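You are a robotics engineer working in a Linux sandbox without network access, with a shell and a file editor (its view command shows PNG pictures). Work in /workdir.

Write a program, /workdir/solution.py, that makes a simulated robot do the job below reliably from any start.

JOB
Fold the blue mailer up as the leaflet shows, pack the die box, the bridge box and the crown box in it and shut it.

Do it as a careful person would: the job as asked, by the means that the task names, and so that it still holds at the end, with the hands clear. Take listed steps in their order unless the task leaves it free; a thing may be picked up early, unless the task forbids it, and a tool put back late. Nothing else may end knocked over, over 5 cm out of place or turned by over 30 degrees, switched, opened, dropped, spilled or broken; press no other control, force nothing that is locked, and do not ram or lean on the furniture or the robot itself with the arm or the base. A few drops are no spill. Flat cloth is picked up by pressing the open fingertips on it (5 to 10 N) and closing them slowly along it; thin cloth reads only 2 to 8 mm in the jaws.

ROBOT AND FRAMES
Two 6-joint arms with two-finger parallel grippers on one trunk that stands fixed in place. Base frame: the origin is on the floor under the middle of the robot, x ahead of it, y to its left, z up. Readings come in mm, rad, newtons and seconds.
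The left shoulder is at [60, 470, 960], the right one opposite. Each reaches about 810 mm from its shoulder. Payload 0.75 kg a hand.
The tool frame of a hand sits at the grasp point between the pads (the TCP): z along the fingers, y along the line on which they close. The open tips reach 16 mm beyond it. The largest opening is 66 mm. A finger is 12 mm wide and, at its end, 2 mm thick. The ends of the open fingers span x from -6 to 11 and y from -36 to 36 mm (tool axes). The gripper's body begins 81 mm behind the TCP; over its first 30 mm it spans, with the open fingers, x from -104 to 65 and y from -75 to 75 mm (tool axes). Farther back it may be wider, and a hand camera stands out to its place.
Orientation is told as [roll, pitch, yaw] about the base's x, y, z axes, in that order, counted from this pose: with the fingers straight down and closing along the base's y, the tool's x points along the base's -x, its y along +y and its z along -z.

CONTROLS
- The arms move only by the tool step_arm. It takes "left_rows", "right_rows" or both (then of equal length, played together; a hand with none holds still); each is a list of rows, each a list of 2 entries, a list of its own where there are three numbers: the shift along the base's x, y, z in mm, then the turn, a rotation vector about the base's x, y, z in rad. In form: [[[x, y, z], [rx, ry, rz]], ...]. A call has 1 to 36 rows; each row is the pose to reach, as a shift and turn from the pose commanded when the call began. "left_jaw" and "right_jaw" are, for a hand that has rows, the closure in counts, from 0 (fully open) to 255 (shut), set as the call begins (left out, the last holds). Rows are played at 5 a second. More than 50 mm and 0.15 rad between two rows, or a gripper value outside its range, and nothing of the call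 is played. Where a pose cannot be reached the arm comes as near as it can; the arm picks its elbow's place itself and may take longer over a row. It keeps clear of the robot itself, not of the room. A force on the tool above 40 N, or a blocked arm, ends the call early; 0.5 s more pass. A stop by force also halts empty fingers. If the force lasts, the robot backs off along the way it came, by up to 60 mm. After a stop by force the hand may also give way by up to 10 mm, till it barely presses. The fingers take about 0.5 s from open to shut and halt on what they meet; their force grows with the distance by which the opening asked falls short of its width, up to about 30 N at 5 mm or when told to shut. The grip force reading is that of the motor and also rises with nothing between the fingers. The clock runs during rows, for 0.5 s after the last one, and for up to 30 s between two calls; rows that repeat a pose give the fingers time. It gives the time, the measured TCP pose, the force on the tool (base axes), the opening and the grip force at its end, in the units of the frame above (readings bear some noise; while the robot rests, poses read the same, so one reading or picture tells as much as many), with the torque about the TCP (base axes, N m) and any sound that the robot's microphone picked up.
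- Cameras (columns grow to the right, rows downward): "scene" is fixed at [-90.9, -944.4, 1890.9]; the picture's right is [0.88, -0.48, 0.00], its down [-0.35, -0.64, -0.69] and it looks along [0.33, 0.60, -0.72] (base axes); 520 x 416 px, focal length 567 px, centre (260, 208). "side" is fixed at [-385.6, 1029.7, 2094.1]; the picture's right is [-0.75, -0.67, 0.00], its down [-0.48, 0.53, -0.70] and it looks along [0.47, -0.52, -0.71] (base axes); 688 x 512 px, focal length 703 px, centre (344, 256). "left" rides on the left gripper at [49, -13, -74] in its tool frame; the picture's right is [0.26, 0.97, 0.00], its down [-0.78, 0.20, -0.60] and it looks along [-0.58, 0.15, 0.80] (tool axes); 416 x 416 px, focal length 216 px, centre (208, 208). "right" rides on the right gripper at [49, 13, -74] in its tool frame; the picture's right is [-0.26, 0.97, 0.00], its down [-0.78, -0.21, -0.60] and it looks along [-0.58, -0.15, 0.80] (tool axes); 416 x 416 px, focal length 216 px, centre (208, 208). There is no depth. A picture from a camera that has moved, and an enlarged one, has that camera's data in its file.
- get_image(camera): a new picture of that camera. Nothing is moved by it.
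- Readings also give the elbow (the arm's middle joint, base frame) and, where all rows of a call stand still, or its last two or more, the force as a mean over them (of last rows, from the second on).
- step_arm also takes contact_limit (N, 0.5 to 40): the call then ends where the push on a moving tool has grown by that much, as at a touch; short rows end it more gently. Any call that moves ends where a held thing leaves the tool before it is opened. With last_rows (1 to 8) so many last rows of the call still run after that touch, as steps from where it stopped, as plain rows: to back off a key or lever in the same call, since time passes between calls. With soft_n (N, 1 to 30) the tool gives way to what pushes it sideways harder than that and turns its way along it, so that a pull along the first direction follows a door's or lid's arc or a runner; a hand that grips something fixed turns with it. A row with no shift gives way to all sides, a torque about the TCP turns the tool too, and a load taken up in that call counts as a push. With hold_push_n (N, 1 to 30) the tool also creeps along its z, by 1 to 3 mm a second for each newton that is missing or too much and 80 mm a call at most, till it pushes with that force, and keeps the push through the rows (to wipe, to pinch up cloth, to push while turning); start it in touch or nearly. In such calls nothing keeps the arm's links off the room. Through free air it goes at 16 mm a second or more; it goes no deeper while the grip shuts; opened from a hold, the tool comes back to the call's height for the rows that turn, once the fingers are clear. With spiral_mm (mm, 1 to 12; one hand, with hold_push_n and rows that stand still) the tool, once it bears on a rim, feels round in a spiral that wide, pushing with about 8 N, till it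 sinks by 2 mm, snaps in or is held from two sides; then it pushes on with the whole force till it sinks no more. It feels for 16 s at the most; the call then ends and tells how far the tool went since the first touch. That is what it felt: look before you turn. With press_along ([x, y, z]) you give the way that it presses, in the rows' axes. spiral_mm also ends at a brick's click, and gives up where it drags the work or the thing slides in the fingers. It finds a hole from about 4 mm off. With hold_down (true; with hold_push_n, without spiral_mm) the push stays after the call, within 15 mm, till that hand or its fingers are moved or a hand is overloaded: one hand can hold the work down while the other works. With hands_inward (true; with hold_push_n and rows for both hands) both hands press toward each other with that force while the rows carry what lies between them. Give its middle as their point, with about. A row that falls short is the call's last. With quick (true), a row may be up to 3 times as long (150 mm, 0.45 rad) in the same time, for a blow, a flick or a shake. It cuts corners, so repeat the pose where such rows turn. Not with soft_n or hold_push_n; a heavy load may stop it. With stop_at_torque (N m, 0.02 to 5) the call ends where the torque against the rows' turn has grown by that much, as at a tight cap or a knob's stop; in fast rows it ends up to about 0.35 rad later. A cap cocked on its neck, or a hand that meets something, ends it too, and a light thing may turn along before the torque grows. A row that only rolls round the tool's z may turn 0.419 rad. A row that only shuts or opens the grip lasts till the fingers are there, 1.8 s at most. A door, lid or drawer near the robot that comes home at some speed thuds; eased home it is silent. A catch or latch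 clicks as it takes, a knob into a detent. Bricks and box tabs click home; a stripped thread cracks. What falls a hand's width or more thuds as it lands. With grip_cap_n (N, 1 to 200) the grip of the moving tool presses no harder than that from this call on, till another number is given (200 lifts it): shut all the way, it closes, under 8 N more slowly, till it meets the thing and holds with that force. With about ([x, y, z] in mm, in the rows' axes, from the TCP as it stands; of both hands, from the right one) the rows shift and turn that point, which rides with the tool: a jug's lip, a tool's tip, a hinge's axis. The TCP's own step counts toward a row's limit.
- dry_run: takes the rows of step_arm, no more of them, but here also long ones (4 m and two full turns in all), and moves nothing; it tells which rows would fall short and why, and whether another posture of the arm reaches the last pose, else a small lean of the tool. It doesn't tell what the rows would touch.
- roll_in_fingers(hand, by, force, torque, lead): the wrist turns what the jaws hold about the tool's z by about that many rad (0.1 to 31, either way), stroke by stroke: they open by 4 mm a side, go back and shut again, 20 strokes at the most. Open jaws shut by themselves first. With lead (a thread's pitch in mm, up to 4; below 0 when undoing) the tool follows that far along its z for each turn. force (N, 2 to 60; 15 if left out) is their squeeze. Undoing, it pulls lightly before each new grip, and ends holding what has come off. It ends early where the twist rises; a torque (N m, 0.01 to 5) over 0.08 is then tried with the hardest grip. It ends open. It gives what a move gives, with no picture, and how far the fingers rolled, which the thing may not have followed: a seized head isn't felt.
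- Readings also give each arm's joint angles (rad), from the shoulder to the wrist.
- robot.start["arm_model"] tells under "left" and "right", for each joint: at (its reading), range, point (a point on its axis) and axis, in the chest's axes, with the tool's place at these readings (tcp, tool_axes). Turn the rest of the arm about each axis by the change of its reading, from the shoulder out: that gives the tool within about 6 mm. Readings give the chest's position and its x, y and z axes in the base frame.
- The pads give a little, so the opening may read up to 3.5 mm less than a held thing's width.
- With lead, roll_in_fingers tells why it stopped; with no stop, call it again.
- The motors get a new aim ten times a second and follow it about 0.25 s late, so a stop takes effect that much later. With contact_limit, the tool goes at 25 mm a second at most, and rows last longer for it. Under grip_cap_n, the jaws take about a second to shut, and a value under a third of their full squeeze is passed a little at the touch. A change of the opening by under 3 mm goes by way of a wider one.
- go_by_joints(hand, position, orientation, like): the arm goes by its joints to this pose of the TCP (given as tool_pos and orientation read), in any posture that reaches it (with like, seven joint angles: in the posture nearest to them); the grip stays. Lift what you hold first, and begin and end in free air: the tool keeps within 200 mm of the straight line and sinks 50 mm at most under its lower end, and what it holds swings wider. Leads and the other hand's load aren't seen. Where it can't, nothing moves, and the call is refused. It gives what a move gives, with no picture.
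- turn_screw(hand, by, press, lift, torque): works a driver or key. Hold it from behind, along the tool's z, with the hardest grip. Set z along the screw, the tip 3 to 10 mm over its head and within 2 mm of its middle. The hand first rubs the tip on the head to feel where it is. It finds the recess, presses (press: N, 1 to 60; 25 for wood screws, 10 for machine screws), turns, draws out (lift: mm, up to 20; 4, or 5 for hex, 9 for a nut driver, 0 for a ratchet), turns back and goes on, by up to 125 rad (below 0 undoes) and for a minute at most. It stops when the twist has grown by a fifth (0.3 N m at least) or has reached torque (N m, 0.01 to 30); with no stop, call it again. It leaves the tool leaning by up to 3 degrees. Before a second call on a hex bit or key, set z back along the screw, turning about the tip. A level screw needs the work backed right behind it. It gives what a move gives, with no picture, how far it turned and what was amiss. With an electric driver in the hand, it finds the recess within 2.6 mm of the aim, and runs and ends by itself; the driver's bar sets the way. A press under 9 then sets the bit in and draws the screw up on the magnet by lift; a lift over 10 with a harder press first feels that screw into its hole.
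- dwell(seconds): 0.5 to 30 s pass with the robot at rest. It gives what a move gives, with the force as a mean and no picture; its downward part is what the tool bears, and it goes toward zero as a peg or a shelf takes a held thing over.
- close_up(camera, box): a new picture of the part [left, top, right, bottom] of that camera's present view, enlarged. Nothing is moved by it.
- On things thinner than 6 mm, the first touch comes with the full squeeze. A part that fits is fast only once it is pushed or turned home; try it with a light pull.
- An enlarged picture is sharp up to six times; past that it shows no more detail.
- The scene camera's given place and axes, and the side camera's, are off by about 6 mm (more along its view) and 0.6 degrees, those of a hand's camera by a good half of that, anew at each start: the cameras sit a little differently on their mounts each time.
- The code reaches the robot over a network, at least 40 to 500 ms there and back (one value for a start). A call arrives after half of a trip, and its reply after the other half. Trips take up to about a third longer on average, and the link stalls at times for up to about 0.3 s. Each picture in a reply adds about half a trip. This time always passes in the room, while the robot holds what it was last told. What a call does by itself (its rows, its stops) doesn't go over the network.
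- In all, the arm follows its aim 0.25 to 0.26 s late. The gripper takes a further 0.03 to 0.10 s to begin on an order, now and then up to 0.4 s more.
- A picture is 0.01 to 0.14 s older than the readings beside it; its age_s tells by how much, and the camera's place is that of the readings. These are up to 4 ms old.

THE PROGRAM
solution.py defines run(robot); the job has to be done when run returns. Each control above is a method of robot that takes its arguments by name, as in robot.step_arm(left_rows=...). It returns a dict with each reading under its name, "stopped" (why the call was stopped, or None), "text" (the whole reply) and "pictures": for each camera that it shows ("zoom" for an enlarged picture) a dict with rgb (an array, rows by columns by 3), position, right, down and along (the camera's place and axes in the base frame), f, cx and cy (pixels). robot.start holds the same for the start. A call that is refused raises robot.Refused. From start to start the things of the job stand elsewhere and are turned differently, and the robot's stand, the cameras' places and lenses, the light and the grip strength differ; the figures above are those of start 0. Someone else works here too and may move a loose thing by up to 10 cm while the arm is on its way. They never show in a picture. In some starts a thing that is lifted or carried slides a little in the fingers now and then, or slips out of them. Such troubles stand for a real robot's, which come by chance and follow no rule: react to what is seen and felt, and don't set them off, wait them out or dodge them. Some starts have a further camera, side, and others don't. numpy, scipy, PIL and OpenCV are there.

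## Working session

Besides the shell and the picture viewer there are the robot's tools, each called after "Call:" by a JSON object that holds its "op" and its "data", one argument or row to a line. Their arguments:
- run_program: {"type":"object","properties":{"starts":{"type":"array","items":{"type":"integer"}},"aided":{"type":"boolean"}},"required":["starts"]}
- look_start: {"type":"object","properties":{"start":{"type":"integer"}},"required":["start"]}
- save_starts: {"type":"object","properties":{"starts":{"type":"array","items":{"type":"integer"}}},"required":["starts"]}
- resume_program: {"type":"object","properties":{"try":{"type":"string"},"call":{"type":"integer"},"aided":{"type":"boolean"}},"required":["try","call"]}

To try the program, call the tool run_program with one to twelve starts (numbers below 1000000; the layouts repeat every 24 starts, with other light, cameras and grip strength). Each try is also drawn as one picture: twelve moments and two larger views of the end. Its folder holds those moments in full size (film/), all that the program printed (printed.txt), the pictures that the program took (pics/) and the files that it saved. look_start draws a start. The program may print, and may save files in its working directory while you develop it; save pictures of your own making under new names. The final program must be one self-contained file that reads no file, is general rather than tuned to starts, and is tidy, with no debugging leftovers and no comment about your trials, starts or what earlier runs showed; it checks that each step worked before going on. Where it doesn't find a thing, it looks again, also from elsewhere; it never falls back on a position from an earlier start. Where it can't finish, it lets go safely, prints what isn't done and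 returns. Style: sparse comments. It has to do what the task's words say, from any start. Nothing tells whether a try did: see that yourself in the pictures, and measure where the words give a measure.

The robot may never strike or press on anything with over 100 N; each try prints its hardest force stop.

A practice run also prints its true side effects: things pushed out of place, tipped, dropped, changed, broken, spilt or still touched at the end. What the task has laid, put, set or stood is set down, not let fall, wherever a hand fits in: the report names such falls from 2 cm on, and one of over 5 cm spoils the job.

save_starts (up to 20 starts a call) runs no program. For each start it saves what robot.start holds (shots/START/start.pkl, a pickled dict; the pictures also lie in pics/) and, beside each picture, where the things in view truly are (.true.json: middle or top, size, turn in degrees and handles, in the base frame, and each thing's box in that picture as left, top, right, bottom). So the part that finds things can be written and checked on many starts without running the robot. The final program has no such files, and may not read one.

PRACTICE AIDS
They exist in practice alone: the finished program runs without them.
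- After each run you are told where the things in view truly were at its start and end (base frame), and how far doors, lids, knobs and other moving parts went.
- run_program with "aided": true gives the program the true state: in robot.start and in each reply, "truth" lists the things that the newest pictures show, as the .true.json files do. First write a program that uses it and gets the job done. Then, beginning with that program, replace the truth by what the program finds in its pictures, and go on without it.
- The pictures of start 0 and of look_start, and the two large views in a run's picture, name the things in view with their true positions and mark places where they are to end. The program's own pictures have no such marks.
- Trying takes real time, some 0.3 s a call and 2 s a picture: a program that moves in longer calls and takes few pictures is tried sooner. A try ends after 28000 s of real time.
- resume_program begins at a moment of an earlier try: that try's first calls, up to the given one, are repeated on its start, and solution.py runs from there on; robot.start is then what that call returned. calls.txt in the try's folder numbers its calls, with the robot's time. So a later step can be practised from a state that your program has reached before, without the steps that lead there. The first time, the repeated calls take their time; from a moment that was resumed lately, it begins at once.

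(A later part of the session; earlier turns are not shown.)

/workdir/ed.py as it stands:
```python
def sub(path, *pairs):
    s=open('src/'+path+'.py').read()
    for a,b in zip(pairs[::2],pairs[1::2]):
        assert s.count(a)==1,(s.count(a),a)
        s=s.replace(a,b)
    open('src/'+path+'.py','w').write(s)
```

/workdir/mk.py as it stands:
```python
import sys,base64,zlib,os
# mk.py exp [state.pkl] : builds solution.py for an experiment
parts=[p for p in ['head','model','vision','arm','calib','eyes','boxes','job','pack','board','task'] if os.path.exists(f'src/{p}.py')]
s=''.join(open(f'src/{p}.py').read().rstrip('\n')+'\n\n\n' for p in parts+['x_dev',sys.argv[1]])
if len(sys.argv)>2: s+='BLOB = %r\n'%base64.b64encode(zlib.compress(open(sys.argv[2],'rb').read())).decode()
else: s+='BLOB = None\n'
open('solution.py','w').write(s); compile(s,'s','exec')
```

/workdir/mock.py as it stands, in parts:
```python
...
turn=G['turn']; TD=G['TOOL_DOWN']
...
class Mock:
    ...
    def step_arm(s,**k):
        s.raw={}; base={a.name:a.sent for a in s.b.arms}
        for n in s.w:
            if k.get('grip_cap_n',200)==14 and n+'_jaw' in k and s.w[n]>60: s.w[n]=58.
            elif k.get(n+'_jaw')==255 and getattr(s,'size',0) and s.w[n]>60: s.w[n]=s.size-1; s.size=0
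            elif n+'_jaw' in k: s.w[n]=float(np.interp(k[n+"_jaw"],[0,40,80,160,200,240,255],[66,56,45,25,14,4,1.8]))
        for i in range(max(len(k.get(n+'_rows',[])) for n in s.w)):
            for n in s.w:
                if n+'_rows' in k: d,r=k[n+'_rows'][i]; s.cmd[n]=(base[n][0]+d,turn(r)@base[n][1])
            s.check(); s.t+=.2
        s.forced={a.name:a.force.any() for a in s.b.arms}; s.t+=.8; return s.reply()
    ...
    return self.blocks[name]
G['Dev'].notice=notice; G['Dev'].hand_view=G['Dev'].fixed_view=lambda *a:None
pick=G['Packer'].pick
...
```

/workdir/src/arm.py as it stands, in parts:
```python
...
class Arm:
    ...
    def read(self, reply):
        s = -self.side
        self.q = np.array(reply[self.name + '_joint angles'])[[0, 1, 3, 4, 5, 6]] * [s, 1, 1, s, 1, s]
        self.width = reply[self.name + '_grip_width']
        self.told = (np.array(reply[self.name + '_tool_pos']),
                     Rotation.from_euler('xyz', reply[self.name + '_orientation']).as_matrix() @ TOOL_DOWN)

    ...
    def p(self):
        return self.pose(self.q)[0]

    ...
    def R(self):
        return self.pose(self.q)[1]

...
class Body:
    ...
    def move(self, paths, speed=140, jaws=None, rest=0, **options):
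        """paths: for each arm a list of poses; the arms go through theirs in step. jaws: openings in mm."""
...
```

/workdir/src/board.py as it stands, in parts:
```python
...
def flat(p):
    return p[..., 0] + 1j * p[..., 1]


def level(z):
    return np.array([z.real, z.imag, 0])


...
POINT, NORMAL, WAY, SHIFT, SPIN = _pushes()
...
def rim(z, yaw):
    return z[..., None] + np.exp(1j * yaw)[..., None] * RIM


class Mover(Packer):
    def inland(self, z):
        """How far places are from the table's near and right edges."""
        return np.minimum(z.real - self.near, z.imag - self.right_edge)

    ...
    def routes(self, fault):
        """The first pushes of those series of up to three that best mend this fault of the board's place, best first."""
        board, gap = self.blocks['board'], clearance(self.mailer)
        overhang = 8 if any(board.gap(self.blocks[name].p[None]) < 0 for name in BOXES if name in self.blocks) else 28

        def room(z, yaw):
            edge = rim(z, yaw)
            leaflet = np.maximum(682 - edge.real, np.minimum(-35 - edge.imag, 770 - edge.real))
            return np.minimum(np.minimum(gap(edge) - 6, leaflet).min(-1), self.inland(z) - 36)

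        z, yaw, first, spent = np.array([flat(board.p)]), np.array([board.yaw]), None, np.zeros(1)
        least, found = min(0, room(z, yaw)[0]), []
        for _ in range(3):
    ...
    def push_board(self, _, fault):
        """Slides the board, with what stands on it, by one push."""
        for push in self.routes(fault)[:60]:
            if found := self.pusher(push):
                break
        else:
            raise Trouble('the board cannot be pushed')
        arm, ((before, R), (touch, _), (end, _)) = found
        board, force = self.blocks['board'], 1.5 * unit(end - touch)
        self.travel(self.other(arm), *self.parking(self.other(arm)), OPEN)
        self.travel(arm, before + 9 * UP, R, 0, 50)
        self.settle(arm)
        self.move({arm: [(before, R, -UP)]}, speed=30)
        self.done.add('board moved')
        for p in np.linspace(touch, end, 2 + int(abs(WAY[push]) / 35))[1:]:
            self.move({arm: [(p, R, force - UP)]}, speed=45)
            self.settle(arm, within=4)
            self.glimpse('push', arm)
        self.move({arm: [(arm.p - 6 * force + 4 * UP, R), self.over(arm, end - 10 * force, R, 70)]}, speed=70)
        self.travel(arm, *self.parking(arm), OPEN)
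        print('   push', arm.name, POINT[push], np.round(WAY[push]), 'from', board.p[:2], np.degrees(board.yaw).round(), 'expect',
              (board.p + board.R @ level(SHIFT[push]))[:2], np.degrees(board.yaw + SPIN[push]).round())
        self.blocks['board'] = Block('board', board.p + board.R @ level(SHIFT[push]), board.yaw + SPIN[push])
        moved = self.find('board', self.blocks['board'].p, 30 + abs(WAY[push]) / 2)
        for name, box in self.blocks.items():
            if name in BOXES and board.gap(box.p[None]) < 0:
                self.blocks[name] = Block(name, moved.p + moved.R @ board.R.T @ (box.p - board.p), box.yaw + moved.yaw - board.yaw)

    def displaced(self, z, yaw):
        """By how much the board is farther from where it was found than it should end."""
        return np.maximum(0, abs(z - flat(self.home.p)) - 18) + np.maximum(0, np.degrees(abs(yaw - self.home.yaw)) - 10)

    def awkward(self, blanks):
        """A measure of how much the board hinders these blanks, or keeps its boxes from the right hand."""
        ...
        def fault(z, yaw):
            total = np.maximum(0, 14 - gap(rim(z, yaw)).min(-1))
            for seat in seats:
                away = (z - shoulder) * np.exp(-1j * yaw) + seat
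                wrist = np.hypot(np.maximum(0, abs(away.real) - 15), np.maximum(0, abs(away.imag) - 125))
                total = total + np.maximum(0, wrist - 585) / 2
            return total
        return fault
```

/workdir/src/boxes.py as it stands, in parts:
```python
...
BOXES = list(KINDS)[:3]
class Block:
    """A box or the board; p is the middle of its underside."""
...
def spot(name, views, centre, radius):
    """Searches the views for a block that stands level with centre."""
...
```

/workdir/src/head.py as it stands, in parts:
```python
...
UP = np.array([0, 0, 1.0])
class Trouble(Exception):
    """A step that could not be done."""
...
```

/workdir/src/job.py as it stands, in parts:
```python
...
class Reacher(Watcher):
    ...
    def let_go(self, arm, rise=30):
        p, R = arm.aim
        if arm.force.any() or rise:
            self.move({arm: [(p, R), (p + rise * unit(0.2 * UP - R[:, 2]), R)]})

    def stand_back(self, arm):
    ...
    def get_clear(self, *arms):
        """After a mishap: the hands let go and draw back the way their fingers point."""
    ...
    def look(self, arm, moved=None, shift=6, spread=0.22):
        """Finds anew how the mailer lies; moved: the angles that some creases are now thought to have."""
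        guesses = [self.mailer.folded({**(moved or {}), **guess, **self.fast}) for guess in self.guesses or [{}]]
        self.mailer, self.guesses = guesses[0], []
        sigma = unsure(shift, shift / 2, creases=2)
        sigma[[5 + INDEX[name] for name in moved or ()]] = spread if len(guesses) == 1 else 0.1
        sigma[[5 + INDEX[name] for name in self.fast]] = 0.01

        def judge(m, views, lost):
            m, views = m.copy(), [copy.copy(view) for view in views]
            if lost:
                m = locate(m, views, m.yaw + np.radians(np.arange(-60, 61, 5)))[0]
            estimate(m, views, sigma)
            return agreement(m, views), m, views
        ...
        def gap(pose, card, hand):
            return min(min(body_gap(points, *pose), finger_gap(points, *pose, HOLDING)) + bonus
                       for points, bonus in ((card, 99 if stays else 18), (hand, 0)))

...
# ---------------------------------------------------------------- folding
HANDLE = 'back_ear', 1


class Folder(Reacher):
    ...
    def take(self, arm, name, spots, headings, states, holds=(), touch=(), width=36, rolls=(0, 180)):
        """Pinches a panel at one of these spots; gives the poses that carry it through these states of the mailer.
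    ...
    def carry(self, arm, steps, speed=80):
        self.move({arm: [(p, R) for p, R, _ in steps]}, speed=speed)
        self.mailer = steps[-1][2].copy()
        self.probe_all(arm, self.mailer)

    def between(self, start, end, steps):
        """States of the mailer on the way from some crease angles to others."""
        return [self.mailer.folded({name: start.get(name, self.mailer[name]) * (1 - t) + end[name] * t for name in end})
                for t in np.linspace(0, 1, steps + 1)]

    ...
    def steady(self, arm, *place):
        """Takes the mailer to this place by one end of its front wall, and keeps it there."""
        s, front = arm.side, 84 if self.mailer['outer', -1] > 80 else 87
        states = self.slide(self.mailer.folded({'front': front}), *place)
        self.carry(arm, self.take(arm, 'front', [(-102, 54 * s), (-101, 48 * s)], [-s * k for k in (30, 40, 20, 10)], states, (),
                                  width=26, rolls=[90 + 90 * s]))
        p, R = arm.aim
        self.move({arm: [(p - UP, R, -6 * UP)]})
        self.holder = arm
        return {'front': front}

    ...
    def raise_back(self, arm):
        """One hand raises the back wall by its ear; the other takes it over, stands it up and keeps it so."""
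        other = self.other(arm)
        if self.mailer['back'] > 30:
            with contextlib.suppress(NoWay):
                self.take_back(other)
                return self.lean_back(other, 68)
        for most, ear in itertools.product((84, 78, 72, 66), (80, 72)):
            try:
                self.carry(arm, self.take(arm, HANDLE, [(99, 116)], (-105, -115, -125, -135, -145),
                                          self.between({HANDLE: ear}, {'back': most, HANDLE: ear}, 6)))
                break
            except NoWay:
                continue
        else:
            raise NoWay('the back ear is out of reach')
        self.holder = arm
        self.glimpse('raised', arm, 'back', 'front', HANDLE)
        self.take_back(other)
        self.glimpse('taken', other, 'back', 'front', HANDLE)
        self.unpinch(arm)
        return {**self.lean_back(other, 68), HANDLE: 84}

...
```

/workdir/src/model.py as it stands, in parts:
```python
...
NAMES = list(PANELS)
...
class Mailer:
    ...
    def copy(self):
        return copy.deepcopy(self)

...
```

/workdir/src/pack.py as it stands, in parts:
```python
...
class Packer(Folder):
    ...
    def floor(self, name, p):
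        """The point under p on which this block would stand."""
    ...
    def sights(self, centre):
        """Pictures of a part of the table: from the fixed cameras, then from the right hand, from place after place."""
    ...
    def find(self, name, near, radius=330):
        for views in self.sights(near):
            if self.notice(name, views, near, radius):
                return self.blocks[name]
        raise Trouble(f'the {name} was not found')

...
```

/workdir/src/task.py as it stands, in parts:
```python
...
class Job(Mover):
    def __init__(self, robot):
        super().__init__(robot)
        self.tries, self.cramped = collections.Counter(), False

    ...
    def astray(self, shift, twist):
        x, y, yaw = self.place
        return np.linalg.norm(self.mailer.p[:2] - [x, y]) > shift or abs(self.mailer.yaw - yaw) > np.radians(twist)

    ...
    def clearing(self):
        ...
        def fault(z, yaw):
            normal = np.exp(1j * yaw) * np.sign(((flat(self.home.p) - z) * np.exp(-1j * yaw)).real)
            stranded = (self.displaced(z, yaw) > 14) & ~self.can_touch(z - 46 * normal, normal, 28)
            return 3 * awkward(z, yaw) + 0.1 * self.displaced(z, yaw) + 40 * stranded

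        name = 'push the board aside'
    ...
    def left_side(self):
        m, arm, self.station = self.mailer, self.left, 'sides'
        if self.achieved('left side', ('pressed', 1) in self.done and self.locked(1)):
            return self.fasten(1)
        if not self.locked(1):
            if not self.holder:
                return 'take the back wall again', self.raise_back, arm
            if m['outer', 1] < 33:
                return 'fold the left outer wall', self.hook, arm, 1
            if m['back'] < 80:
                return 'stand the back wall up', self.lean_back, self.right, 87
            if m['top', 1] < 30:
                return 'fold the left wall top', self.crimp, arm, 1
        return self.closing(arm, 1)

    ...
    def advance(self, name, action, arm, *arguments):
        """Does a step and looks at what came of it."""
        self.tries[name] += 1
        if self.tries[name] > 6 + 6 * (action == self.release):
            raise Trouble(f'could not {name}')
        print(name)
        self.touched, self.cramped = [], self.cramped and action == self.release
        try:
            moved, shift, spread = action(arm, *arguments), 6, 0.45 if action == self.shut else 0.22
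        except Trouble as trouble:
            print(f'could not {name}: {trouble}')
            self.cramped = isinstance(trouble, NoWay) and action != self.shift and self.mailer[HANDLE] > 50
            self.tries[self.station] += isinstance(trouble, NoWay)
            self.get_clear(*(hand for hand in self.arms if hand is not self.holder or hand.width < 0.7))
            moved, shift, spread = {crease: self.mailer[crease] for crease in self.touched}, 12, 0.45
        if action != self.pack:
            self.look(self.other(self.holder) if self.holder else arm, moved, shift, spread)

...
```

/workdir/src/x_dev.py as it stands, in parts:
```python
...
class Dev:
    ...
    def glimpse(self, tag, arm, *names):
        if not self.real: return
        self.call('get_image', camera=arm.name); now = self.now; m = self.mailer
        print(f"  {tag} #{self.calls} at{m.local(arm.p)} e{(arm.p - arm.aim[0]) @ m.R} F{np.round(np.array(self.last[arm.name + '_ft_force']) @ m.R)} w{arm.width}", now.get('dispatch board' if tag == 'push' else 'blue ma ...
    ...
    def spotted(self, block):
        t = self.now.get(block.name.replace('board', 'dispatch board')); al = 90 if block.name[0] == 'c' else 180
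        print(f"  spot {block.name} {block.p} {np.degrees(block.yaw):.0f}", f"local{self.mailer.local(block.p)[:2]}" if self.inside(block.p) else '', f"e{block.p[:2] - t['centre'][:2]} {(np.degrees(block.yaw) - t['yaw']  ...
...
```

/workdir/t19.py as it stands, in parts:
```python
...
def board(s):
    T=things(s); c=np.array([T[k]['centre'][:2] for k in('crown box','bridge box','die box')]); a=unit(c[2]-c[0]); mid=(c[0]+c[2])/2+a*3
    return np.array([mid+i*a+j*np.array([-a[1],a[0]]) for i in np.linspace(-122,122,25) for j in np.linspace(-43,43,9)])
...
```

```bash
cd /workdir && python - <<'EOF'
from ed import sub
sub('job',
"""                self.carry(arm, self.take(arm, HANDLE, [(99, 116)], (-105, -115, -125, -135, -145),
                                          self.between({HANDLE: ear}, {'back': most, HANDLE: ear}, 6)))
""",
"""                self.carry(arm, self.take(arm, HANDLE, [(99, 116)], (-105, -115, -125, -135, -145),
                                          self.between({HANDLE: ear}, {'back': most, HANDLE: ear}, 6), BASE_HOLDS))
""",
"""        self.holder = arm
        self.glimpse('raised'""",
"""        p, R = arm.aim
        self.move({arm: [(p - UP, R, -4 * UP)]})
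        self.holder = arm
        self.glimpse('raised'""",
"HANDLE = 'back_ear', 1\n", "HANDLE = 'back_ear', 1\nBASE_HOLDS = (15, -35), (15, -50), (0, -45), (15, -62), (0, -62)\n",
"spread if len(guesses) == 1 else 0.1", "spread")
sub('task',
"self.tries, self.cramped = collections.Counter(), False", "self.tries, self.cramped, self.station = collections.Counter(), False, None",
"""            if not self.holder:
                return 'take the back wall again'""", """            if not self.holder:
                if self.astray(18, 7):
                    return 'move the blank between the hands', self.shift, arm, *self.place
                return 'take the back wall again'""",
"""        try:
            moved, shift, spread = action(arm, *arguments), 6, 0.45 if action == self.shut else 0.22
""", """        before, holder = self.mailer.copy(), self.holder
        try:
            moved, shift = action(arm, *arguments), 6
            spread = 0.1 if self.guesses else 0.45 if action == self.shut else 0.22
""",
"""            self.get_clear(*(hand for hand in self.arms if hand is not self.holder or hand.width < 0.7))
            moved, shift, spread = {crease: self.mailer[crease] for crease in self.touched}, 12, 0.45
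""", """            self.get_clear(*(hand for hand in self.arms if not (hand is holder is self.holder and hand.width > 0.7)))
            bent = [crease for crease in NAMES if abs(self.mailer[crease] - before[crease]) > 8]
            self.guesses = [{}, {crease: before[crease] for crease in bent}] if bent else []
            moved, shift, spread = {crease: self.mailer[crease] for crease in {*self.touched, *bent}}, 12, 0.4
""")
sub('board',
"""        overhang = 8 if any(board.gap(self.blocks[name].p[None]) < 0 for name in BOXES if name in self.blocks) else 28
""", """        overhang = 8 if self.riders() else 28
""",
"""        self.blocks['board'] = Block('board', board.p + board.R @ level(SHIFT[push]), board.yaw + SPIN[push])
        moved = self.find('board', self.blocks['board'].p, 30 + abs(WAY[push]) / 2)
        for name, box in self.blocks.items():
            if name in BOXES and board.gap(box.p[None]) < 0:
                self.blocks[name] = Block(name, moved.p + moved.R @ board.R.T @ (box.p - board.p), box.yaw + moved.yaw - board.yaw)
""", """        self.note_board(board.p, board.R @ level(SHIFT[push]), SPIN[push])
        self.follow_board(35 + abs(WAY[push]) / 2)

    def riders(self):
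        return [box for name, box in self.blocks.items() if name in BOXES and self.blocks['board'].gap(box.p[None]) < 0]

    def note_board(self, pivot, shift, spin):
        for block in self.riders() + [self.blocks['board']]:
            self.blocks[block.name] = Block(block.name, pivot + shift + turn(spin * UP) @ (block.p - pivot), block.yaw + spin)

    def follow_board(self, radius):
        \"\"\"Finds the board by the boxes on it, if it can: over the table's edge its outline is lost against the floor.\"\"\"
        riders, seen = self.riders(), {}
        if len(riders) < 2:
            return self.find('board', self.blocks['board'].p, radius)
        for k, views in enumerate(self.sights(self.blocks['board'].p)):
            seen.update({box: found for box in riders if (found := spot(box.name, views, box.p, radius))})
            if k and len(seen) > 1:
                old, new = (flat(np.array([box.p for box in boxes])) for boxes in (seen, seen.values()))
                spin = np.angle(((new - new.mean()) * (old - old.mean()).conj()).sum())
                self.note_board(level(old.mean()), level(new.mean() - old.mean()), spin)
                return self.spotted(self.blocks['board'])
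        raise Trouble('the boxes on the board were not found')
""",
"""                total = total + np.maximum(0, wrist - 585) / 2
""", """                total = total + np.maximum(0, wrist - 585) / 2
""")
sub('task', """            return 3 * awkward(z, yaw) + 0.1 * self.displaced(z, yaw) + 40 * stranded
""", """            overhang = np.maximum(0, -self.inland(rim(z, yaw))).mean(-1)
            return 3 * awkward(z, yaw) + 0.1 * self.displaced(z, yaw) + 40 * stranded + overhang
""")
s=open('mock.py').read()
s=s.replace("if k.get('grip_cap_n',200)==14 and n+'_jaw' in k and s.w[n]>60: s.w[n]=58.","if k.get('grip_cap_n',200)==14 and n+'_jaw' in k: s.w[n]=15+float(np.interp(k[n+'_jaw'],[0,40,80,160,200,240,255],[66,56,45,25,14,4,1.8]))")
s=s.replace("G['Dev'].notice=notice;","G['Dev'].notice=notice; G['Dev'].follow_board=lambda *a:None;")
open('mock.py','w').write(s)
EOF
python mk.py e49 && (timeout 550 python mockall.py 0 3 19 1 > m1.txt 2>&1 & timeout 550 python mockall.py 6 7 21 8 > m2.txt 2>&1; wait; cat m1.txt m2.txt; grep -A8 "^fold the back wall" mock1.txt mock8.txt | cut -c1-220; grep "   push" mock0.txt mock3.txt mock19.txt)
```

```text
0 ok 895 {'push the board aside': 2, 'push the board back': 2} {'fold the front wall': ['hands 18 apart'], 'fold the right back ear': ['hands 20 apart']}
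3 ok 962 {'push the board aside': 2, 'push the board back': 4} {'fold the front wall': ['hands 18 apart'], 'fold the right back ear': ['hands 20 apart']}
19 ok 975 {'push the board aside': 3, 'push the board back': 3} {'fold the front wall': ['hands 18 apart']}
1 ok 857 {'push the board aside': 1} {'fold the front wall': ['hands 18 apart'], 'fold the right back ear': ['hands 20 apart']}
6 ok 939 {'push the board aside': 4, 'push the board back': 1} {'fold the front wall': ['hands 18 apart'], 'fold the right back ear': ['hands 20 apart']}
7 ok 842 {'push the board aside': 1, 'push the board back': 1} {'fold the front wall': ['hands 18 apart'], 'fold the right back ear': ['hands 20 apart']}
21 ok 935 {'push the board aside': 2, 'push the board back': 2} {'fold the front wall': ['hands 18 apart']}
8 ok 808 {} {'fold the front wall': ['hands 18 apart']}
mock1.txt:fold the back wall
mock1.txt-       Counter({'q2-': 4, "finger ('front_ear', 1)": 2, 'q5-': 1, 'the table': 1, "body ('front_ear', 1)": 1, 'body front': 1})
mock1.txt-       Counter({'q4-': 4, 'q2-': 4, 'q5-': 1, 'q5+': 1})
mock1.txt-     left z[-0.57, -0.14, -0.81]>[0.67, -0.14, -0.73] x[ 0.8 -0.1 -0.6] other at[ 15.  -62.    5.3] z[0.23, 0.73, -0.64] x[-0.2 -0.6 -0.8] gap 38
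mock1.txt-     right z[-0.1, 0.88, -0.46]>[-0.02, 0.88, -0.47] x[-0.2 -0.5 -0.9] other at[35.5 90.4 46.9] z[0.67, -0.14, -0.73] x[ 0.7 -0.1  0.7] gap 105
mock1.txt-  look t 300
mock1.txt-fold the left outer wall
mock1.txt-     left z[0.0, -0.57, -0.82]>[0.0, -0.02, -1.0] x[-1. -0.  0.] other at[ 69.8 -74.   31.9] z[-0.18, 0.88, -0.44] x[-0.3 -0.5 -0.8] gap 36
mock1.txt-hook 50
--
mock8.txt:fold the back wall
mock8.txt-       Counter({'the platform': 3, 'q1+': 2, 'q2-': 2, 'q5-': 1, "body ('front_ear', 1)": 1, 'body front': 1})
mock8.txt-       Counter({'q4-': 5, 'q5+': 2, 'q2-': 2, 'q5-': 1})
mock8.txt-       Counter({'the platform': 2, 'q1+': 2, 'q2-': 2, 'q5-': 1, 'the table': 1, "body ('front_ear', 1)": 1, 'body front': 1})
mock8.txt-     left z[-0.71, -0.22, -0.67]>[0.51, -0.22, -0.83] x[-0.7  0.2  0.7] other at[ 15.  -62.    5.3] z[0.22, 0.73, -0.64] x[-0.2 -0.6 -0.8] gap 40
mock8.txt-     right z[-0.1, 0.88, -0.46]>[-0.02, 0.88, -0.47] x[-0.2 -0.5 -0.9] other at[36.5 94.6 46.7] z[0.51, -0.22, -0.83] x[-0.8  0.2 -0.6] gap 104
mock8.txt-  look t 276
mock8.txt-fold the left outer wall
mock8.txt-     left z[0.0, -0.57, -0.82]>[0.0, -0.02, -1.0] x[-1. -0.  0.] other at[ 69.8 -74.   31.9] z[-0.18, 0.88, -0.44] x[-0.3 -0.5 -0.8] gap 36
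mock0.txt:   push right (-0-120j) 50j from [455.6 -49.3] -66.0 expect [501.3 -29. ] -66.0
mock0.txt:   push right (-42.5-20j) (98+21j) from [501.3 -29. ] -66.0 expect [ 563.4 -105.6] -59.0
mock0.txt:   push right (42.5-0j) (-100+0j) from [ 563.4 -105.6] -59.0 expect [512.4 -19.6] -59.0
mock0.txt:   push left 120j -50j from [512.4 -19.6] -59.0 expect [469.4 -45.1] -59.0
mock3.txt:   push left (-42.5+0j) (37-16j) from [528.8 -56.2] -108.0 expect [504.8 -86.7] -104.0
mock3.txt:   push right (24-120j) (45+100j) from [504.8 -86.7] -104.0 expect [ 584.3 -106.6] -81.0
mock3.txt:   push right (42.5-20j) (-18-8j) from [ 584.3 -106.6] -81.0 expect [576.3 -90.7] -85.0
mock3.txt:   push right (-42.5+20j) (20-4j) from [576.3 -90.7] -85.0 expect [ 573.1 -110.2] -86.0
mock3.txt:   push right (42.5-40j) (-68-15j) from [ 573.1 -110.2] -86.0 expect [565.3 -55.4] -103.0
mock3.txt:   push right (-42.5+0j) (18-8j) from [565.3 -55.4] -103.0 expect [554.7 -71.7] -101.0
mock19.txt:   push right (24-120j) (49+110j) from [443.4 -44.2] -123.0 expect [517.3 -91.7] -98.0
mock19.txt:   push right (-0-120j) (35+49j) from [517.3 -91.7] -98.0 expect [ 561.6 -108.8] -86.0
mock19.txt:   push right (-42.5-100j) (10+0j) from [ 561.6 -108.8] -86.0 expect [ 563.9 -113.7] -83.0
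mock19.txt:   push right (42.5-40j) (-68-15j) from [ 563.9 -113.7] -83.0 expect [553.5 -59.4] -100.0
mock19.txt:   push right (-42.5+40j) (49-10j) from [553.5 -59.4] -100.0 expect [530.5 -99.2] -108.0
mock19.txt:   push right (24+120j) -100j from [530.5 -99.2] -108.0 expect [443.7 -55.7] -115.0
```

```bash
cd /workdir && python - <<'EOF'
from ed import sub
sub('task', "if self.tries[name] > 6 + 6 * (action == self.release):", "if self.tries[name] > (12 if action in (self.release, self.push_board) else 6):")
EOF
python mk.py e49
```

```text
(no output)
```

Call:
{"op": "run_program", "data": {
  "starts": [0,1,3,7,19,21,26,28,29,33],
  "aided": true
}}

```text
start 0: the program ran to its end; ended at 522 s after 329 calls; force stops 0; side effects: case board was pushed out of place; picture: runs/110_start0/film.png
truly, at the start (base frame, mm): blue mailer middle [394.0, 269.0, 741.0], turned -79.0 degrees; die box middle [529.0, -16.0, 755.0], turned -60.0 degrees; blue mailer inside top [398.0, 269.0, 743.0], turned -79.0 degrees; bridge box middle [452.0, -51.0, 754.0], turned -66.0 degrees; crown box middle [379.0, -84.0, 754.0], turned -72.0 degrees; blue mailer left outer wall middle [371.0, 387.0, 741.0], turned to -0.0 degrees (shut 90.0, open 0.0); blue mailer left back ear middle [459.0, 393.0, 741.0], turned to 0.0 degrees (shut 90.0, open 0.0); blue mailer back wall middle [482.0, 286.0, 741.0], turned to -0.0 degrees (shut 90.0, open 0.0); blue mailer left wall top middle [364.0, 423.0, 741.0], turned to 0.0 degrees (shut 90.0, open 0.0); blue mailer left front ear middle [287.0, 360.0, 741.0], turned to -0.0 degrees (shut 90.0, open 0.0); blue mailer front wall middle [307.0, 252.0, 741.0], turned to 0.0 degrees (shut 90.0, open 0.0); blue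 mailer left inner wall middle [357.0, 457.0, 741.0], turned to 0.0 degrees (shut 90.0, open 0.0); blue mailer left lid wing middle [548.0, 401.0, 741.0], turned to 0.0 degrees (shut 90.0, open 0.0); blue mailer lid middle [567.0, 302.0, 741.0], turned to -0.0 degrees (shut 90.0, open 0.0); blue mailer right outer wall middle [417.0, 150.0, 741.0], turned to -0.0 degrees (shut 90.0, open 0.0); blue mailer right back ear middle [501.0, 177.0, 741.0], turned to 0.0 degrees (shut 90.0, open 0.0)
truly, at the end (base frame, mm): blue mailer middle [315.0, 148.0, 742.0], turned -110.0 degrees; die box middle [625.0, -61.0, 755.0], turned -48.0 degrees; blue mailer inside top [319.0, 147.0, 743.0], turned -110.0 degrees; bridge box middle [557.0, -110.0, 754.0], turned -55.0 degrees; crown box middle [492.0, -156.0, 754.0], turned -61.0 degrees; blue mailer left front ear middle [296.0, 251.0, 781.0], turned to 79.6 degrees (shut 90.0, open 0.0); blue mailer right lid wing middle [424.0, 1.0, 814.0], turned to -0.1 degrees (shut 90.0, open 0.0); blue mailer front wall middle [245.0, 174.0, 768.0], turned to 55.8 degrees (shut 90.0, open 0.0); blue mailer left back ear middle [406.0, 207.0, 780.0], turned to 86.9 degrees (shut 90.0, open 0.0); dispatch board middle [564.0, -107.0, 742.0], turned -54.0 degrees; blue mailer left outer wall middle [357.0, 262.0, 742.0], turned to 0.2 degrees (shut 90.0, open 0.0); blue mailer back wall middle [392.0, 120.0, 762.0], turned to 38.3 degrees (shut 90.0, open 0.0); blue mailer left wall top middle [369.0, 295.0, 742.0], turned to -0.3 degrees (shut 90.0, open 0.0); blue mailer tuck flap middle [522.0, 72.0, 862.0], turned to 0.1 degrees (shut 90.0, open 0.0); blue mailer left inner wall middle [380.0, 324.0, 758.0], turned to 31.5 degrees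 (shut 90.0, open 0.0); blue mailer left lid wing middle [493.0, 191.0, 814.0], turned to 0.8 degrees (shut 90.0, open 0.0)
truly, parts that move: blue mailer left outer wall turns from 90 (shut) to 0 (open) degrees: -0 at the start, -0.1 to 2 on the way, 0.2 at the end; blue mailer left back ear turns from 90 (shut) to 0 (open) degrees: 0 at the start, 0 to 90 on the way, 86.9 at the end; blue mailer back wall turns from 90 (shut) to 0 (open) degrees: -0 at the start, -1 to 77.2 on the way, 38.3 at the end; blue mailer left wall top turns from 90 (shut) to 0 (open) degrees: 0 at the start, -1.4 to 1.3 on the way, -0.3 at the end; blue mailer left front ear turns from 90 (shut) to 0 (open) degrees: -0 at the start, -0.2 to 158.7 on the way, 79.6 at the end; blue mailer front wall turns from 90 (shut) to 0 (open) degrees: 0 at the start, 0 to 87.9 on the way, 55.8 at the end; blue mailer left inner wall turns from 90 (shut) to 0 (open) degrees: 0 at the start, 0 to 71 on the way, 31.5 at the end; blue mailer left lid wing turns from 90 (shut) to 0 (open) degrees: 0 at the start, 0 to 0.8 on the way, 0.8 at the end
FAILED 329 Trouble('could not move the blank between the hands') {'push the board aside': 2, 'bring the blank into place': 2, 'raise the left inner wall': 2, 'raise the front wall': 2, 'move the blank between the hands': 7, 'sides': 5}

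start 1: the program ran to its end; ended at 1443 s after 829 calls; force stops 0; side effects: none; picture: runs/110_start1/film.png
truly, at the start (base frame, mm): blue mailer middle [328.0, 133.0, 741.0], turned -82.0 degrees; die box middle [509.0, -193.0, 755.0], turned 163.0 degrees; blue mailer inside top [332.0, 134.0, 743.0], turned -82.0 degrees; bridge box middle [542.0, -114.0, 754.0], turned 157.0 degrees; crown box middle [573.0, -40.0, 754.0], turned 151.0 degrees; blue mailer back wall middle [416.0, 146.0, 741.0], turned to -0.0 degrees (shut 90.0, open 0.0); blue mailer right inner wall middle [354.0, -57.0, 741.0], turned to 0.0 degrees (shut 90.0, open 0.0); blue mailer left back ear middle [400.0, 254.0, 741.0], turned to 0.0 degrees (shut 90.0, open 0.0); blue mailer right wall top middle [349.0, -22.0, 741.0], turned to 0.0 degrees (shut 90.0, open 0.0); blue mailer lid middle [503.0, 157.0, 741.0], turned to -0.0 degrees (shut 90.0, open 0.0); blue mailer left outer wall middle [312.0, 253.0, 741.0], turned to -0.0 degrees (shut 90.0, open 0.0); blue mailer right back ear middle [430.0, 36.0, 741.0], turned to 0.0 degrees (shut 90.0, open 0.0); blue mailer right outer wall middle [344.0, 14.0, 741.0], turned to -0.0 degrees (shut 90.0, open 0.0); blue mailer front wall middle [240.0, 121.0, 741.0], turned to -0.0 degrees (shut 90.0, open 0.0); blue mailer left lid wing middle [489.0, 257.0, 741.0], turned to 0.0 degrees (shut 90.0, open 0.0); blue mailer left wall top middle [307.0, 289.0, 741.0], turned to 0.0 degrees (shut 90.0, open 0.0)
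truly, at the end (base frame, mm): blue mailer middle [359.0, 69.0, 741.0], turned -82.0 degrees; die box middle [354.0, 109.0, 753.0], turned -81.0 degrees; blue mailer inside top [363.0, 70.0, 743.0], turned -82.0 degrees; bridge box middle [389.0, 43.0, 752.0], turned 98.0 degrees; crown box middle [587.0, -64.0, 754.0], turned 146.0 degrees; blue mailer right lid wing middle [443.0, -21.0, 861.0], turned to -0.9 degrees (shut 90.0, open 0.0); blue mailer left lid wing middle [415.0, 179.0, 861.0], turned to 0.3 degrees (shut 90.0, open 0.0); blue mailer left wall top middle [348.0, 154.0, 807.0], turned to 86.5 degrees (shut 90.0, open 0.0); blue mailer tuck flap middle [438.0, 80.0, 944.0], turned to -0.1 degrees (shut 90.0, open 0.0); blue mailer left outer wall middle [347.0, 157.0, 774.0], turned to 89.5 degrees (shut 90.0, open 0.0); blue mailer left back ear middle [382.0, 158.0, 775.0], turned to 89.4 degrees (shut 90.0, open 0.0); dispatch board middle [548.0, -139.0, 742.0], turned 153.0 degrees; blue mailer left inner wall middle [348.0, 150.0, 775.0], turned to 92.9 degrees (shut 90.0, open 0.0); blue mailer left front ear middle [314.0, 149.0, 775.0], turned to 89.5 degrees (shut 90.0, open 0.0); blue mailer lid middle [429.0, 79.0, 861.0], turned to -0.6 degrees (shut 90.0, open 0.0); blue mailer right wall top middle [371.0, -15.0, 807.0], turned to 88.1 degrees (shut 90.0, open 0.0)
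truly, parts that move: blue mailer back wall turns from 90 (shut) to 0 (open) degrees: -0 at the start, -0.4 to 88.7 on the way, 83.8 at the end; blue mailer right inner wall turns from 90 (shut) to 0 (open) degrees: 0 at the start, 0 to 109.4 on the way, 91.3 at the end; blue mailer left back ear turns from 90 (shut) to 0 (open) degrees: 0 at the start, 0 to 101.8 on the way, 89.4 at the end; blue mailer right wall top turns from 90 (shut) to 0 (open) degrees: 0 at the start, -0.4 to 90.5 on the way, 88.1 at the end; blue mailer lid turns from 90 (shut) to 0 (open) degrees: -0 at the start, -3.1 to 0.6 on the way, -0.6 at the end; blue mailer left outer wall turns from 90 (shut) to 0 (open) degrees: -0 at the start, -0.2 to 90.8 on the way, 89.5 at the end; blue mailer right back ear turns from 90 (shut) to 0 (open) degrees: 0 at the start, -1.7 to 171.1 on the way, 89.4 at the end; blue mailer right outer wall turns from 90 (shut) to 0 (open) degrees: -0 at the start, -2.2 to 91.1 on the way, 89.5 at the end
FAILED 829 Trouble('could not pack the crown box') {'push the board aside': 2, 'raise the left inner wall': 2, 'let go of the mailer': 2, 'pack the bridge box': 2, 'pack the crown box': 7}

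start 3: the program ran to its end; ended at 514 s after 346 calls; force stops 0; side effects: case board was pushed out of place; picture: runs/110_start3/film.png
truly, at the start (base frame, mm): blue mailer middle [399.0, 325.0, 741.0], turned -66.0 degrees; die box middle [606.0, -81.0, 755.0], turned -102.0 degrees; blue mailer inside top [403.0, 327.0, 743.0], turned -66.0 degrees; bridge box middle [525.0, -55.0, 754.0], turned -108.0 degrees; crown box middle [449.0, -31.0, 754.0], turned -114.0 degrees; blue mailer front wall middle [318.0, 290.0, 741.0], turned to 0.0 degrees (shut 90.0, open 0.0); blue mailer right outer wall middle [448.0, 214.0, 741.0], turned to -0.0 degrees (shut 90.0, open 0.0); blue mailer right front ear middle [363.0, 189.0, 741.0], turned to -0.0 degrees (shut 90.0, open 0.0); blue mailer back wall middle [481.0, 361.0, 741.0], turned to -0.0 degrees (shut 90.0, open 0.0); blue mailer right wall top middle [462.0, 182.0, 741.0], turned to 0.0 degrees (shut 90.0, open 0.0); blue mailer right back ear middle [523.0, 260.0, 741.0], turned to 0.0 degrees (shut 90.0, open 0.0); blue mailer left outer wall middle [351.0, 436.0, 741.0], turned to -0.0 degrees (shut 90.0, open 0.0); blue mailer left front ear middle [275.0, 391.0, 741.0], turned to -0.0 degrees (shut 90.0, open 0.0); blue mailer right inner wall middle [476.0, 149.0, 741.0], turned to 0.0 degrees (shut 90.0, open 0.0); blue mailer left back ear middle [435.0, 461.0, 741.0], turned to 0.0 degrees (shut 90.0, open 0.0); blue mailer left wall top middle [336.0, 469.0, 741.0], turned to 0.0 degrees (shut 90.0, open 0.0)
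truly, at the end (base frame, mm): blue mailer middle [315.0, 152.0, 742.0], turned -109.0 degrees; die box middle [645.0, -61.0, 755.0], turned -52.0 degrees; blue mailer inside top [318.0, 150.0, 743.0], turned -109.0 degrees; bridge box middle [574.0, -107.0, 754.0], turned -60.0 degrees; crown box middle [505.0, -149.0, 754.0], turned -67.0 degrees; blue mailer left front ear middle [298.0, 252.0, 780.0], turned to 79.6 degrees (shut 90.0, open 0.0); blue mailer front wall middle [247.0, 175.0, 770.0], turned to 63.0 degrees (shut 90.0, open 0.0); blue mailer right lid wing middle [425.0, 7.0, 815.0], turned to -0.5 degrees (shut 90.0, open 0.0); blue mailer left back ear middle [404.0, 212.0, 781.0], turned to 87.1 degrees (shut 90.0, open 0.0); dispatch board middle [578.0, -106.0, 742.0], turned -59.0 degrees; blue mailer left outer wall middle [354.0, 266.0, 742.0], turned to 0.2 degrees (shut 90.0, open 0.0); blue mailer back wall middle [392.0, 125.0, 762.0], turned to 39.2 degrees (shut 90.0, open 0.0); blue mailer left wall top middle [366.0, 300.0, 742.0], turned to -0.3 degrees (shut 90.0, open 0.0); blue mailer tuck flap middle [522.0, 80.0, 864.0], turned to 0.0 degrees (shut 90.0, open 0.0); blue mailer left inner wall middle [376.0, 329.0, 759.0], turned to 32.4 degrees (shut 90.0, open 0.0); blue mailer left lid wing middle [491.0, 198.0, 815.0], turned to 0.5 degrees (shut 90.0, open 0.0)
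truly, parts that move: blue mailer front wall turns from 90 (shut) to 0 (open) degrees: 0 at the start, 0 to 88.4 on the way, 63 at the end; blue mailer right outer wall turns from 90 (shut) to 0 (open) degrees: -0 at the start, -1.2 to 0.7 on the way, -0.1 at the end; blue mailer right front ear turns from 90 (shut) to 0 (open) degrees: -0 at the start, -134.9 to 2.8 on the way, -66.9 at the end; blue mailer back wall turns from 90 (shut) to 0 (open) degrees: -0 at the start, -0.5 to 78.4 on the way, 39.2 at the end; blue mailer right wall top turns from 90 (shut) to 0 (open) degrees: 0 at the start, -0.4 to 1.6 on the way, 0.2 at the end; blue mailer right back ear turns from 90 (shut) to 0 (open) degrees: 0 at the start, 0 to 6.5 on the way, 0.5 at the end; blue mailer left outer wall turns from 90 (shut) to 0 (open) degrees: -0 at the start, -0.2 to 1.8 on the way, 0.2 at the end; blue mailer left front ear turns from 90 (shut) to 0 (open) degrees: -0 at the start, -0.9 to 156.7 on the way, 79.6 at the end
FAILED 346 Trouble('could not move the blank between the hands') {'push the board aside': 3, 'bring the blank into place': 2, 'raise the left inner wall': 2, 'fold the front wall': 2, 'move the blank between the hands': 7, 'sides': 5}

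start 7: the program ran to its end; ended at 1572 s after 855 calls; force stops 1, the hardest at 40 N; side effects: case board was pushed out of place; case mailer lid is still touched; case mailer flap is still touched; picture: runs/110_start7/film.png
truly, at the start (base frame, mm): blue mailer middle [403.0, 244.0, 741.0], turned -104.0 degrees; die box middle [592.0, -89.0, 755.0], turned -93.0 degrees; blue mailer inside top [407.0, 243.0, 743.0], turned -104.0 degrees; bridge box middle [508.0, -76.0, 754.0], turned -99.0 degrees; crown box middle [429.0, -64.0, 754.0], turned -105.0 degrees; blue mailer right inner wall middle [357.0, 57.0, 741.0], turned to 0.0 degrees (shut 90.0, open 0.0); dispatch board middle [513.0, -77.0, 742.0], turned -99.0 degrees; blue mailer right wall top middle [365.0, 92.0, 741.0], turned to 0.0 degrees (shut 90.0, open 0.0); blue mailer front wall middle [317.0, 265.0, 741.0], turned to 0.0 degrees (shut 90.0, open 0.0); blue mailer right outer wall middle [374.0, 126.0, 741.0], turned to -0.0 degrees (shut 90.0, open 0.0); blue mailer back wall middle [489.0, 223.0, 741.0], turned to -0.0 degrees (shut 90.0, open 0.0); blue mailer right front ear middle [291.0, 158.0, 741.0], turned to -0.0 degrees (shut 90.0, open 0.0); blue mailer right back ear middle [461.0, 116.0, 741.0], turned to 0.0 degrees (shut 90.0, open 0.0); blue mailer left outer wall middle [432.0, 361.0, 741.0], turned to -0.0 degrees (shut 90.0, open 0.0); blue mailer left front ear middle [344.0, 372.0, 741.0], turned to -0.0 degrees (shut 90.0, open 0.0); blue mailer left back ear middle [514.0, 330.0, 741.0], turned to 0.0 degrees (shut 90.0, open 0.0)
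truly, at the end (base frame, mm): blue mailer middle [362.0, 150.0, 756.0], turned -54.0 degrees; die box middle [353.0, 206.0, 761.0], turned -54.0 degrees; blue mailer inside top [365.0, 153.0, 757.0], turned -54.0 degrees; bridge box middle [408.0, 151.0, 758.0], turned -54.0 degrees; crown box middle [377.0, 129.0, 768.0], turned -54.0 degrees; blue mailer tuck flap middle [373.0, 160.0, 913.0], turned to 71.5 degrees (shut 90.0, open 0.0); blue mailer left lid wing middle [343.0, 232.0, 852.0], turned to 92.3 degrees (shut 90.0, open 0.0); blue mailer lid middle [407.0, 185.0, 858.0], turned to 28.8 degrees (shut 90.0, open 0.0); blue mailer left wall top middle [324.0, 229.0, 819.0], turned to 87.1 degrees (shut 90.0, open 0.0); blue mailer left inner wall middle [320.0, 221.0, 788.0], turned to 92.2 degrees (shut 90.0, open 0.0); blue mailer left front ear middle [291.0, 204.0, 797.0], turned to 89.5 degrees (shut 90.0, open 0.0); blue mailer left outer wall middle [316.0, 227.0, 787.0], turned to 89.6 degrees (shut 90.0, open 0.0); blue mailer left back ear middle [342.0, 242.0, 778.0], turned to 89.5 degrees (shut 90.0, open 0.0); blue mailer front wall middle [321.0, 121.0, 802.0], turned to 83.8 degrees (shut 90.0, open 0.0); blue mailer right lid wing middle [434.0, 110.0, 853.0], turned to 92.9 degrees (shut 90.0, open 0.0); blue mailer back wall middle [412.0, 188.0, 774.0], turned to 90.1 degrees (shut 90.0, open 0.0)
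truly, parts that move: blue mailer right inner wall turns from 90 (shut) to 0 (open) degrees: 0 at the start, 0 to 109.7 on the way, 92.1 at the end; blue mailer right wall top turns from 90 (shut) to 0 (open) degrees: 0 at the start, -0.5 to 88.8 on the way, 87.2 at the end; blue mailer front wall turns from 90 (shut) to 0 (open) degrees: 0 at the start, 0 to 89.3 on the way, 83.8 at the end; blue mailer right outer wall turns from 90 (shut) to 0 (open) degrees: -0 at the start, -2 to 90.6 on the way, 89.6 at the end; blue mailer back wall turns from 90 (shut) to 0 (open) degrees: -0 at the start, -0.4 to 91.2 on the way, 90.1 at the end; blue mailer right front ear turns from 90 (shut) to 0 (open) degrees: -0 at the start, -133.9 to 159.6 on the way, 89.5 at the end; blue mailer right back ear turns from 90 (shut) to 0 (open) degrees: 0 at the start, 0 to 172 on the way, 89.5 at the end; blue mailer left outer wall turns from 90 (shut) to 0 (open) degrees: -0 at the start, -0.2 to 90.8 on the way, 89.6 at the end
FAILED 855 Trouble('the mailer was lost from sight') {'fold the left back ear': 2, 'bring the blank into place': 5, 'raise the left inner wall': 3, 'flat': 2, 'fold the front wall': 5, 'make room to fold the front wall': 2, 'let go of the mailer': 4, 'steady the mailer from the left': 2, 'shut the lid': 2, 'bring the mailer back into place': 5, 'lid': 5}

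start 19: the program ran to its end; ended at 1543 s after 889 calls; force stops 1, the hardest at 48 N; side effects: none; picture: runs/110_start19/film.png
truly, at the start (base frame, mm): blue mailer middle [337.0, 310.0, 741.0], turned -66.0 degrees; die box middle [512.0, -88.0, 755.0], turned -116.0 degrees; blue mailer inside top [340.0, 311.0, 743.0], turned -66.0 degrees; bridge box middle [440.0, -42.0, 754.0], turned -123.0 degrees; crown box middle [373.0, 1.0, 754.0], turned -129.0 degrees; blue mailer back wall middle [418.0, 346.0, 741.0], turned to -0.0 degrees (shut 90.0, open 0.0); dispatch board middle [444.0, -45.0, 742.0], turned -122.0 degrees; blue mailer right front ear middle [302.0, 173.0, 741.0], turned to -0.0 degrees (shut 90.0, open 0.0); blue mailer left back ear middle [371.0, 446.0, 741.0], turned to 0.0 degrees (shut 90.0, open 0.0); blue mailer left outer wall middle [287.0, 420.0, 741.0], turned to -0.0 degrees (shut 90.0, open 0.0); blue mailer right inner wall middle [416.0, 135.0, 741.0], turned to 0.0 degrees (shut 90.0, open 0.0); blue mailer left wall top middle [272.0, 453.0, 741.0], turned to 0.0 degrees (shut 90.0, open 0.0); blue mailer right wall top middle [401.0, 167.0, 741.0], turned to 0.0 degrees (shut 90.0, open 0.0); blue mailer front wall middle [256.0, 273.0, 741.0], turned to 0.0 degrees (shut 90.0, open 0.0); blue mailer lid middle [498.0, 382.0, 741.0], turned to -0.0 degrees (shut 90.0, open 0.0); blue mailer left front ear middle [212.0, 374.0, 741.0], turned to -0.0 degrees (shut 90.0, open 0.0)
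truly, at the end (base frame, mm): blue mailer middle [357.0, 121.0, 741.0], turned -83.0 degrees; die box middle [357.0, 162.0, 753.0], turned -81.0 degrees; blue mailer inside top [361.0, 121.0, 743.0], turned -83.0 degrees; bridge box middle [389.0, 95.0, 752.0], turned -81.0 degrees; crown box middle [346.0, 93.0, 752.0], turned -174.0 degrees; dispatch board middle [457.0, -65.0, 742.0], turned -109.0 degrees; blue mailer right wall top middle [367.0, 36.0, 807.0], turned to 88.2 degrees (shut 90.0, open 0.0); blue mailer left wall top middle [347.0, 205.0, 807.0], turned to 87.9 degrees (shut 90.0, open 0.0); blue mailer right front ear middle [333.0, 32.0, 775.0], turned to 89.4 degrees (shut 90.0, open 0.0); blue mailer right outer wall middle [368.0, 33.0, 774.0], turned to 89.5 degrees (shut 90.0, open 0.0); blue mailer left back ear middle [381.0, 210.0, 775.0], turned to 89.4 degrees (shut 90.0, open 0.0); blue mailer left outer wall middle [346.0, 209.0, 774.0], turned to 89.5 degrees (shut 90.0, open 0.0); blue mailer right inner wall middle [367.0, 40.0, 775.0], turned to 91.1 degrees (shut 90.0, open 0.0); blue mailer left inner wall middle [347.0, 202.0, 775.0], turned to 91.4 degrees (shut 90.0, open 0.0); blue mailer left lid wing middle [357.0, 197.0, 780.0], turned to 93.2 degrees (shut 90.0, open 0.0); blue mailer right lid wing middle [375.0, 46.0, 780.0], turned to 91.8 degrees (shut 90.0, open 0.0)
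truly, parts that move: blue mailer back wall turns from 90 (shut) to 0 (open) degrees: -0 at the start, -0.1 to 89.3 on the way, 83.9 at the end; blue mailer right front ear turns from 90 (shut) to 0 (open) degrees: -0 at the start, -134.6 to 155.8 on the way, 89.4 at the end; blue mailer left back ear turns from 90 (shut) to 0 (open) degrees: 0 at the start, 0 to 96.4 on the way, 89.4 at the end; blue mailer left outer wall turns from 90 (shut) to 0 (open) degrees: -0 at the start, -0.1 to 90.6 on the way, 89.5 at the end; blue mailer right inner wall turns from 90 (shut) to 0 (open) degrees: 0 at the start, 0 to 109.5 on the way, 91.1 at the end; blue mailer left wall top turns from 90 (shut) to 0 (open) degrees: 0 at the start, -1.1 to 90.4 on the way, 87.9 at the end; blue mailer right wall top turns from 90 (shut) to 0 (open) degrees: 0 at the start, -0.3 to 90.8 on the way, 88.2 at the end; blue mailer front wall turns from 90 (shut) to 0 (open) degrees: 0 at the start, 0 to 89.1 on the way, 84 at the end
DONE 889 95 {'push the board aside': 4, 'raise the left inner wall': 2, 'lock the left side': 3, 'let go of the mailer': 4, 'steady the mailer from the left': 2, 'push the board back': 5}

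start 21: the program ran to its end; ended at 1348 s after 765 calls; force stops 0; side effects: none; picture: runs/110_start21/film.png
truly, at the start (base frame, mm): blue mailer middle [340.0, 311.0, 741.0], turned -115.0 degrees; die box middle [536.0, -99.0, 755.0], turned -171.0 degrees; blue mailer inside top [343.0, 309.0, 743.0], turned -115.0 degrees; bridge box middle [532.0, -14.0, 754.0], turned -178.0 degrees; crown box middle [528.0, 66.0, 754.0], turned 176.0 degrees; blue mailer front wall middle [260.0, 349.0, 741.0], turned to 0.0 degrees (shut 90.0, open 0.0); blue mailer back wall middle [420.0, 273.0, 741.0], turned to -0.0 degrees (shut 90.0, open 0.0); blue mailer left outer wall middle [391.0, 420.0, 741.0], turned to -0.0 degrees (shut 90.0, open 0.0); blue mailer left front ear middle [308.0, 448.0, 741.0], turned to -0.0 degrees (shut 90.0, open 0.0); blue mailer left back ear middle [466.0, 373.0, 741.0], turned to 0.0 degrees (shut 90.0, open 0.0); blue mailer right outer wall middle [288.0, 202.0, 741.0], turned to -0.0 degrees (shut 90.0, open 0.0); blue mailer left wall top middle [407.0, 453.0, 741.0], turned to 0.0 degrees (shut 90.0, open 0.0); blue mailer right front ear middle [213.0, 249.0, 741.0], turned to -0.0 degrees (shut 90.0, open 0.0); blue mailer right back ear middle [372.0, 174.0, 741.0], turned to 0.0 degrees (shut 90.0, open 0.0); blue mailer right wall top middle [272.0, 169.0, 741.0], turned to 0.0 degrees (shut 90.0, open 0.0); blue mailer left inner wall middle [422.0, 485.0, 741.0], turned to 0.0 degrees (shut 90.0, open 0.0)
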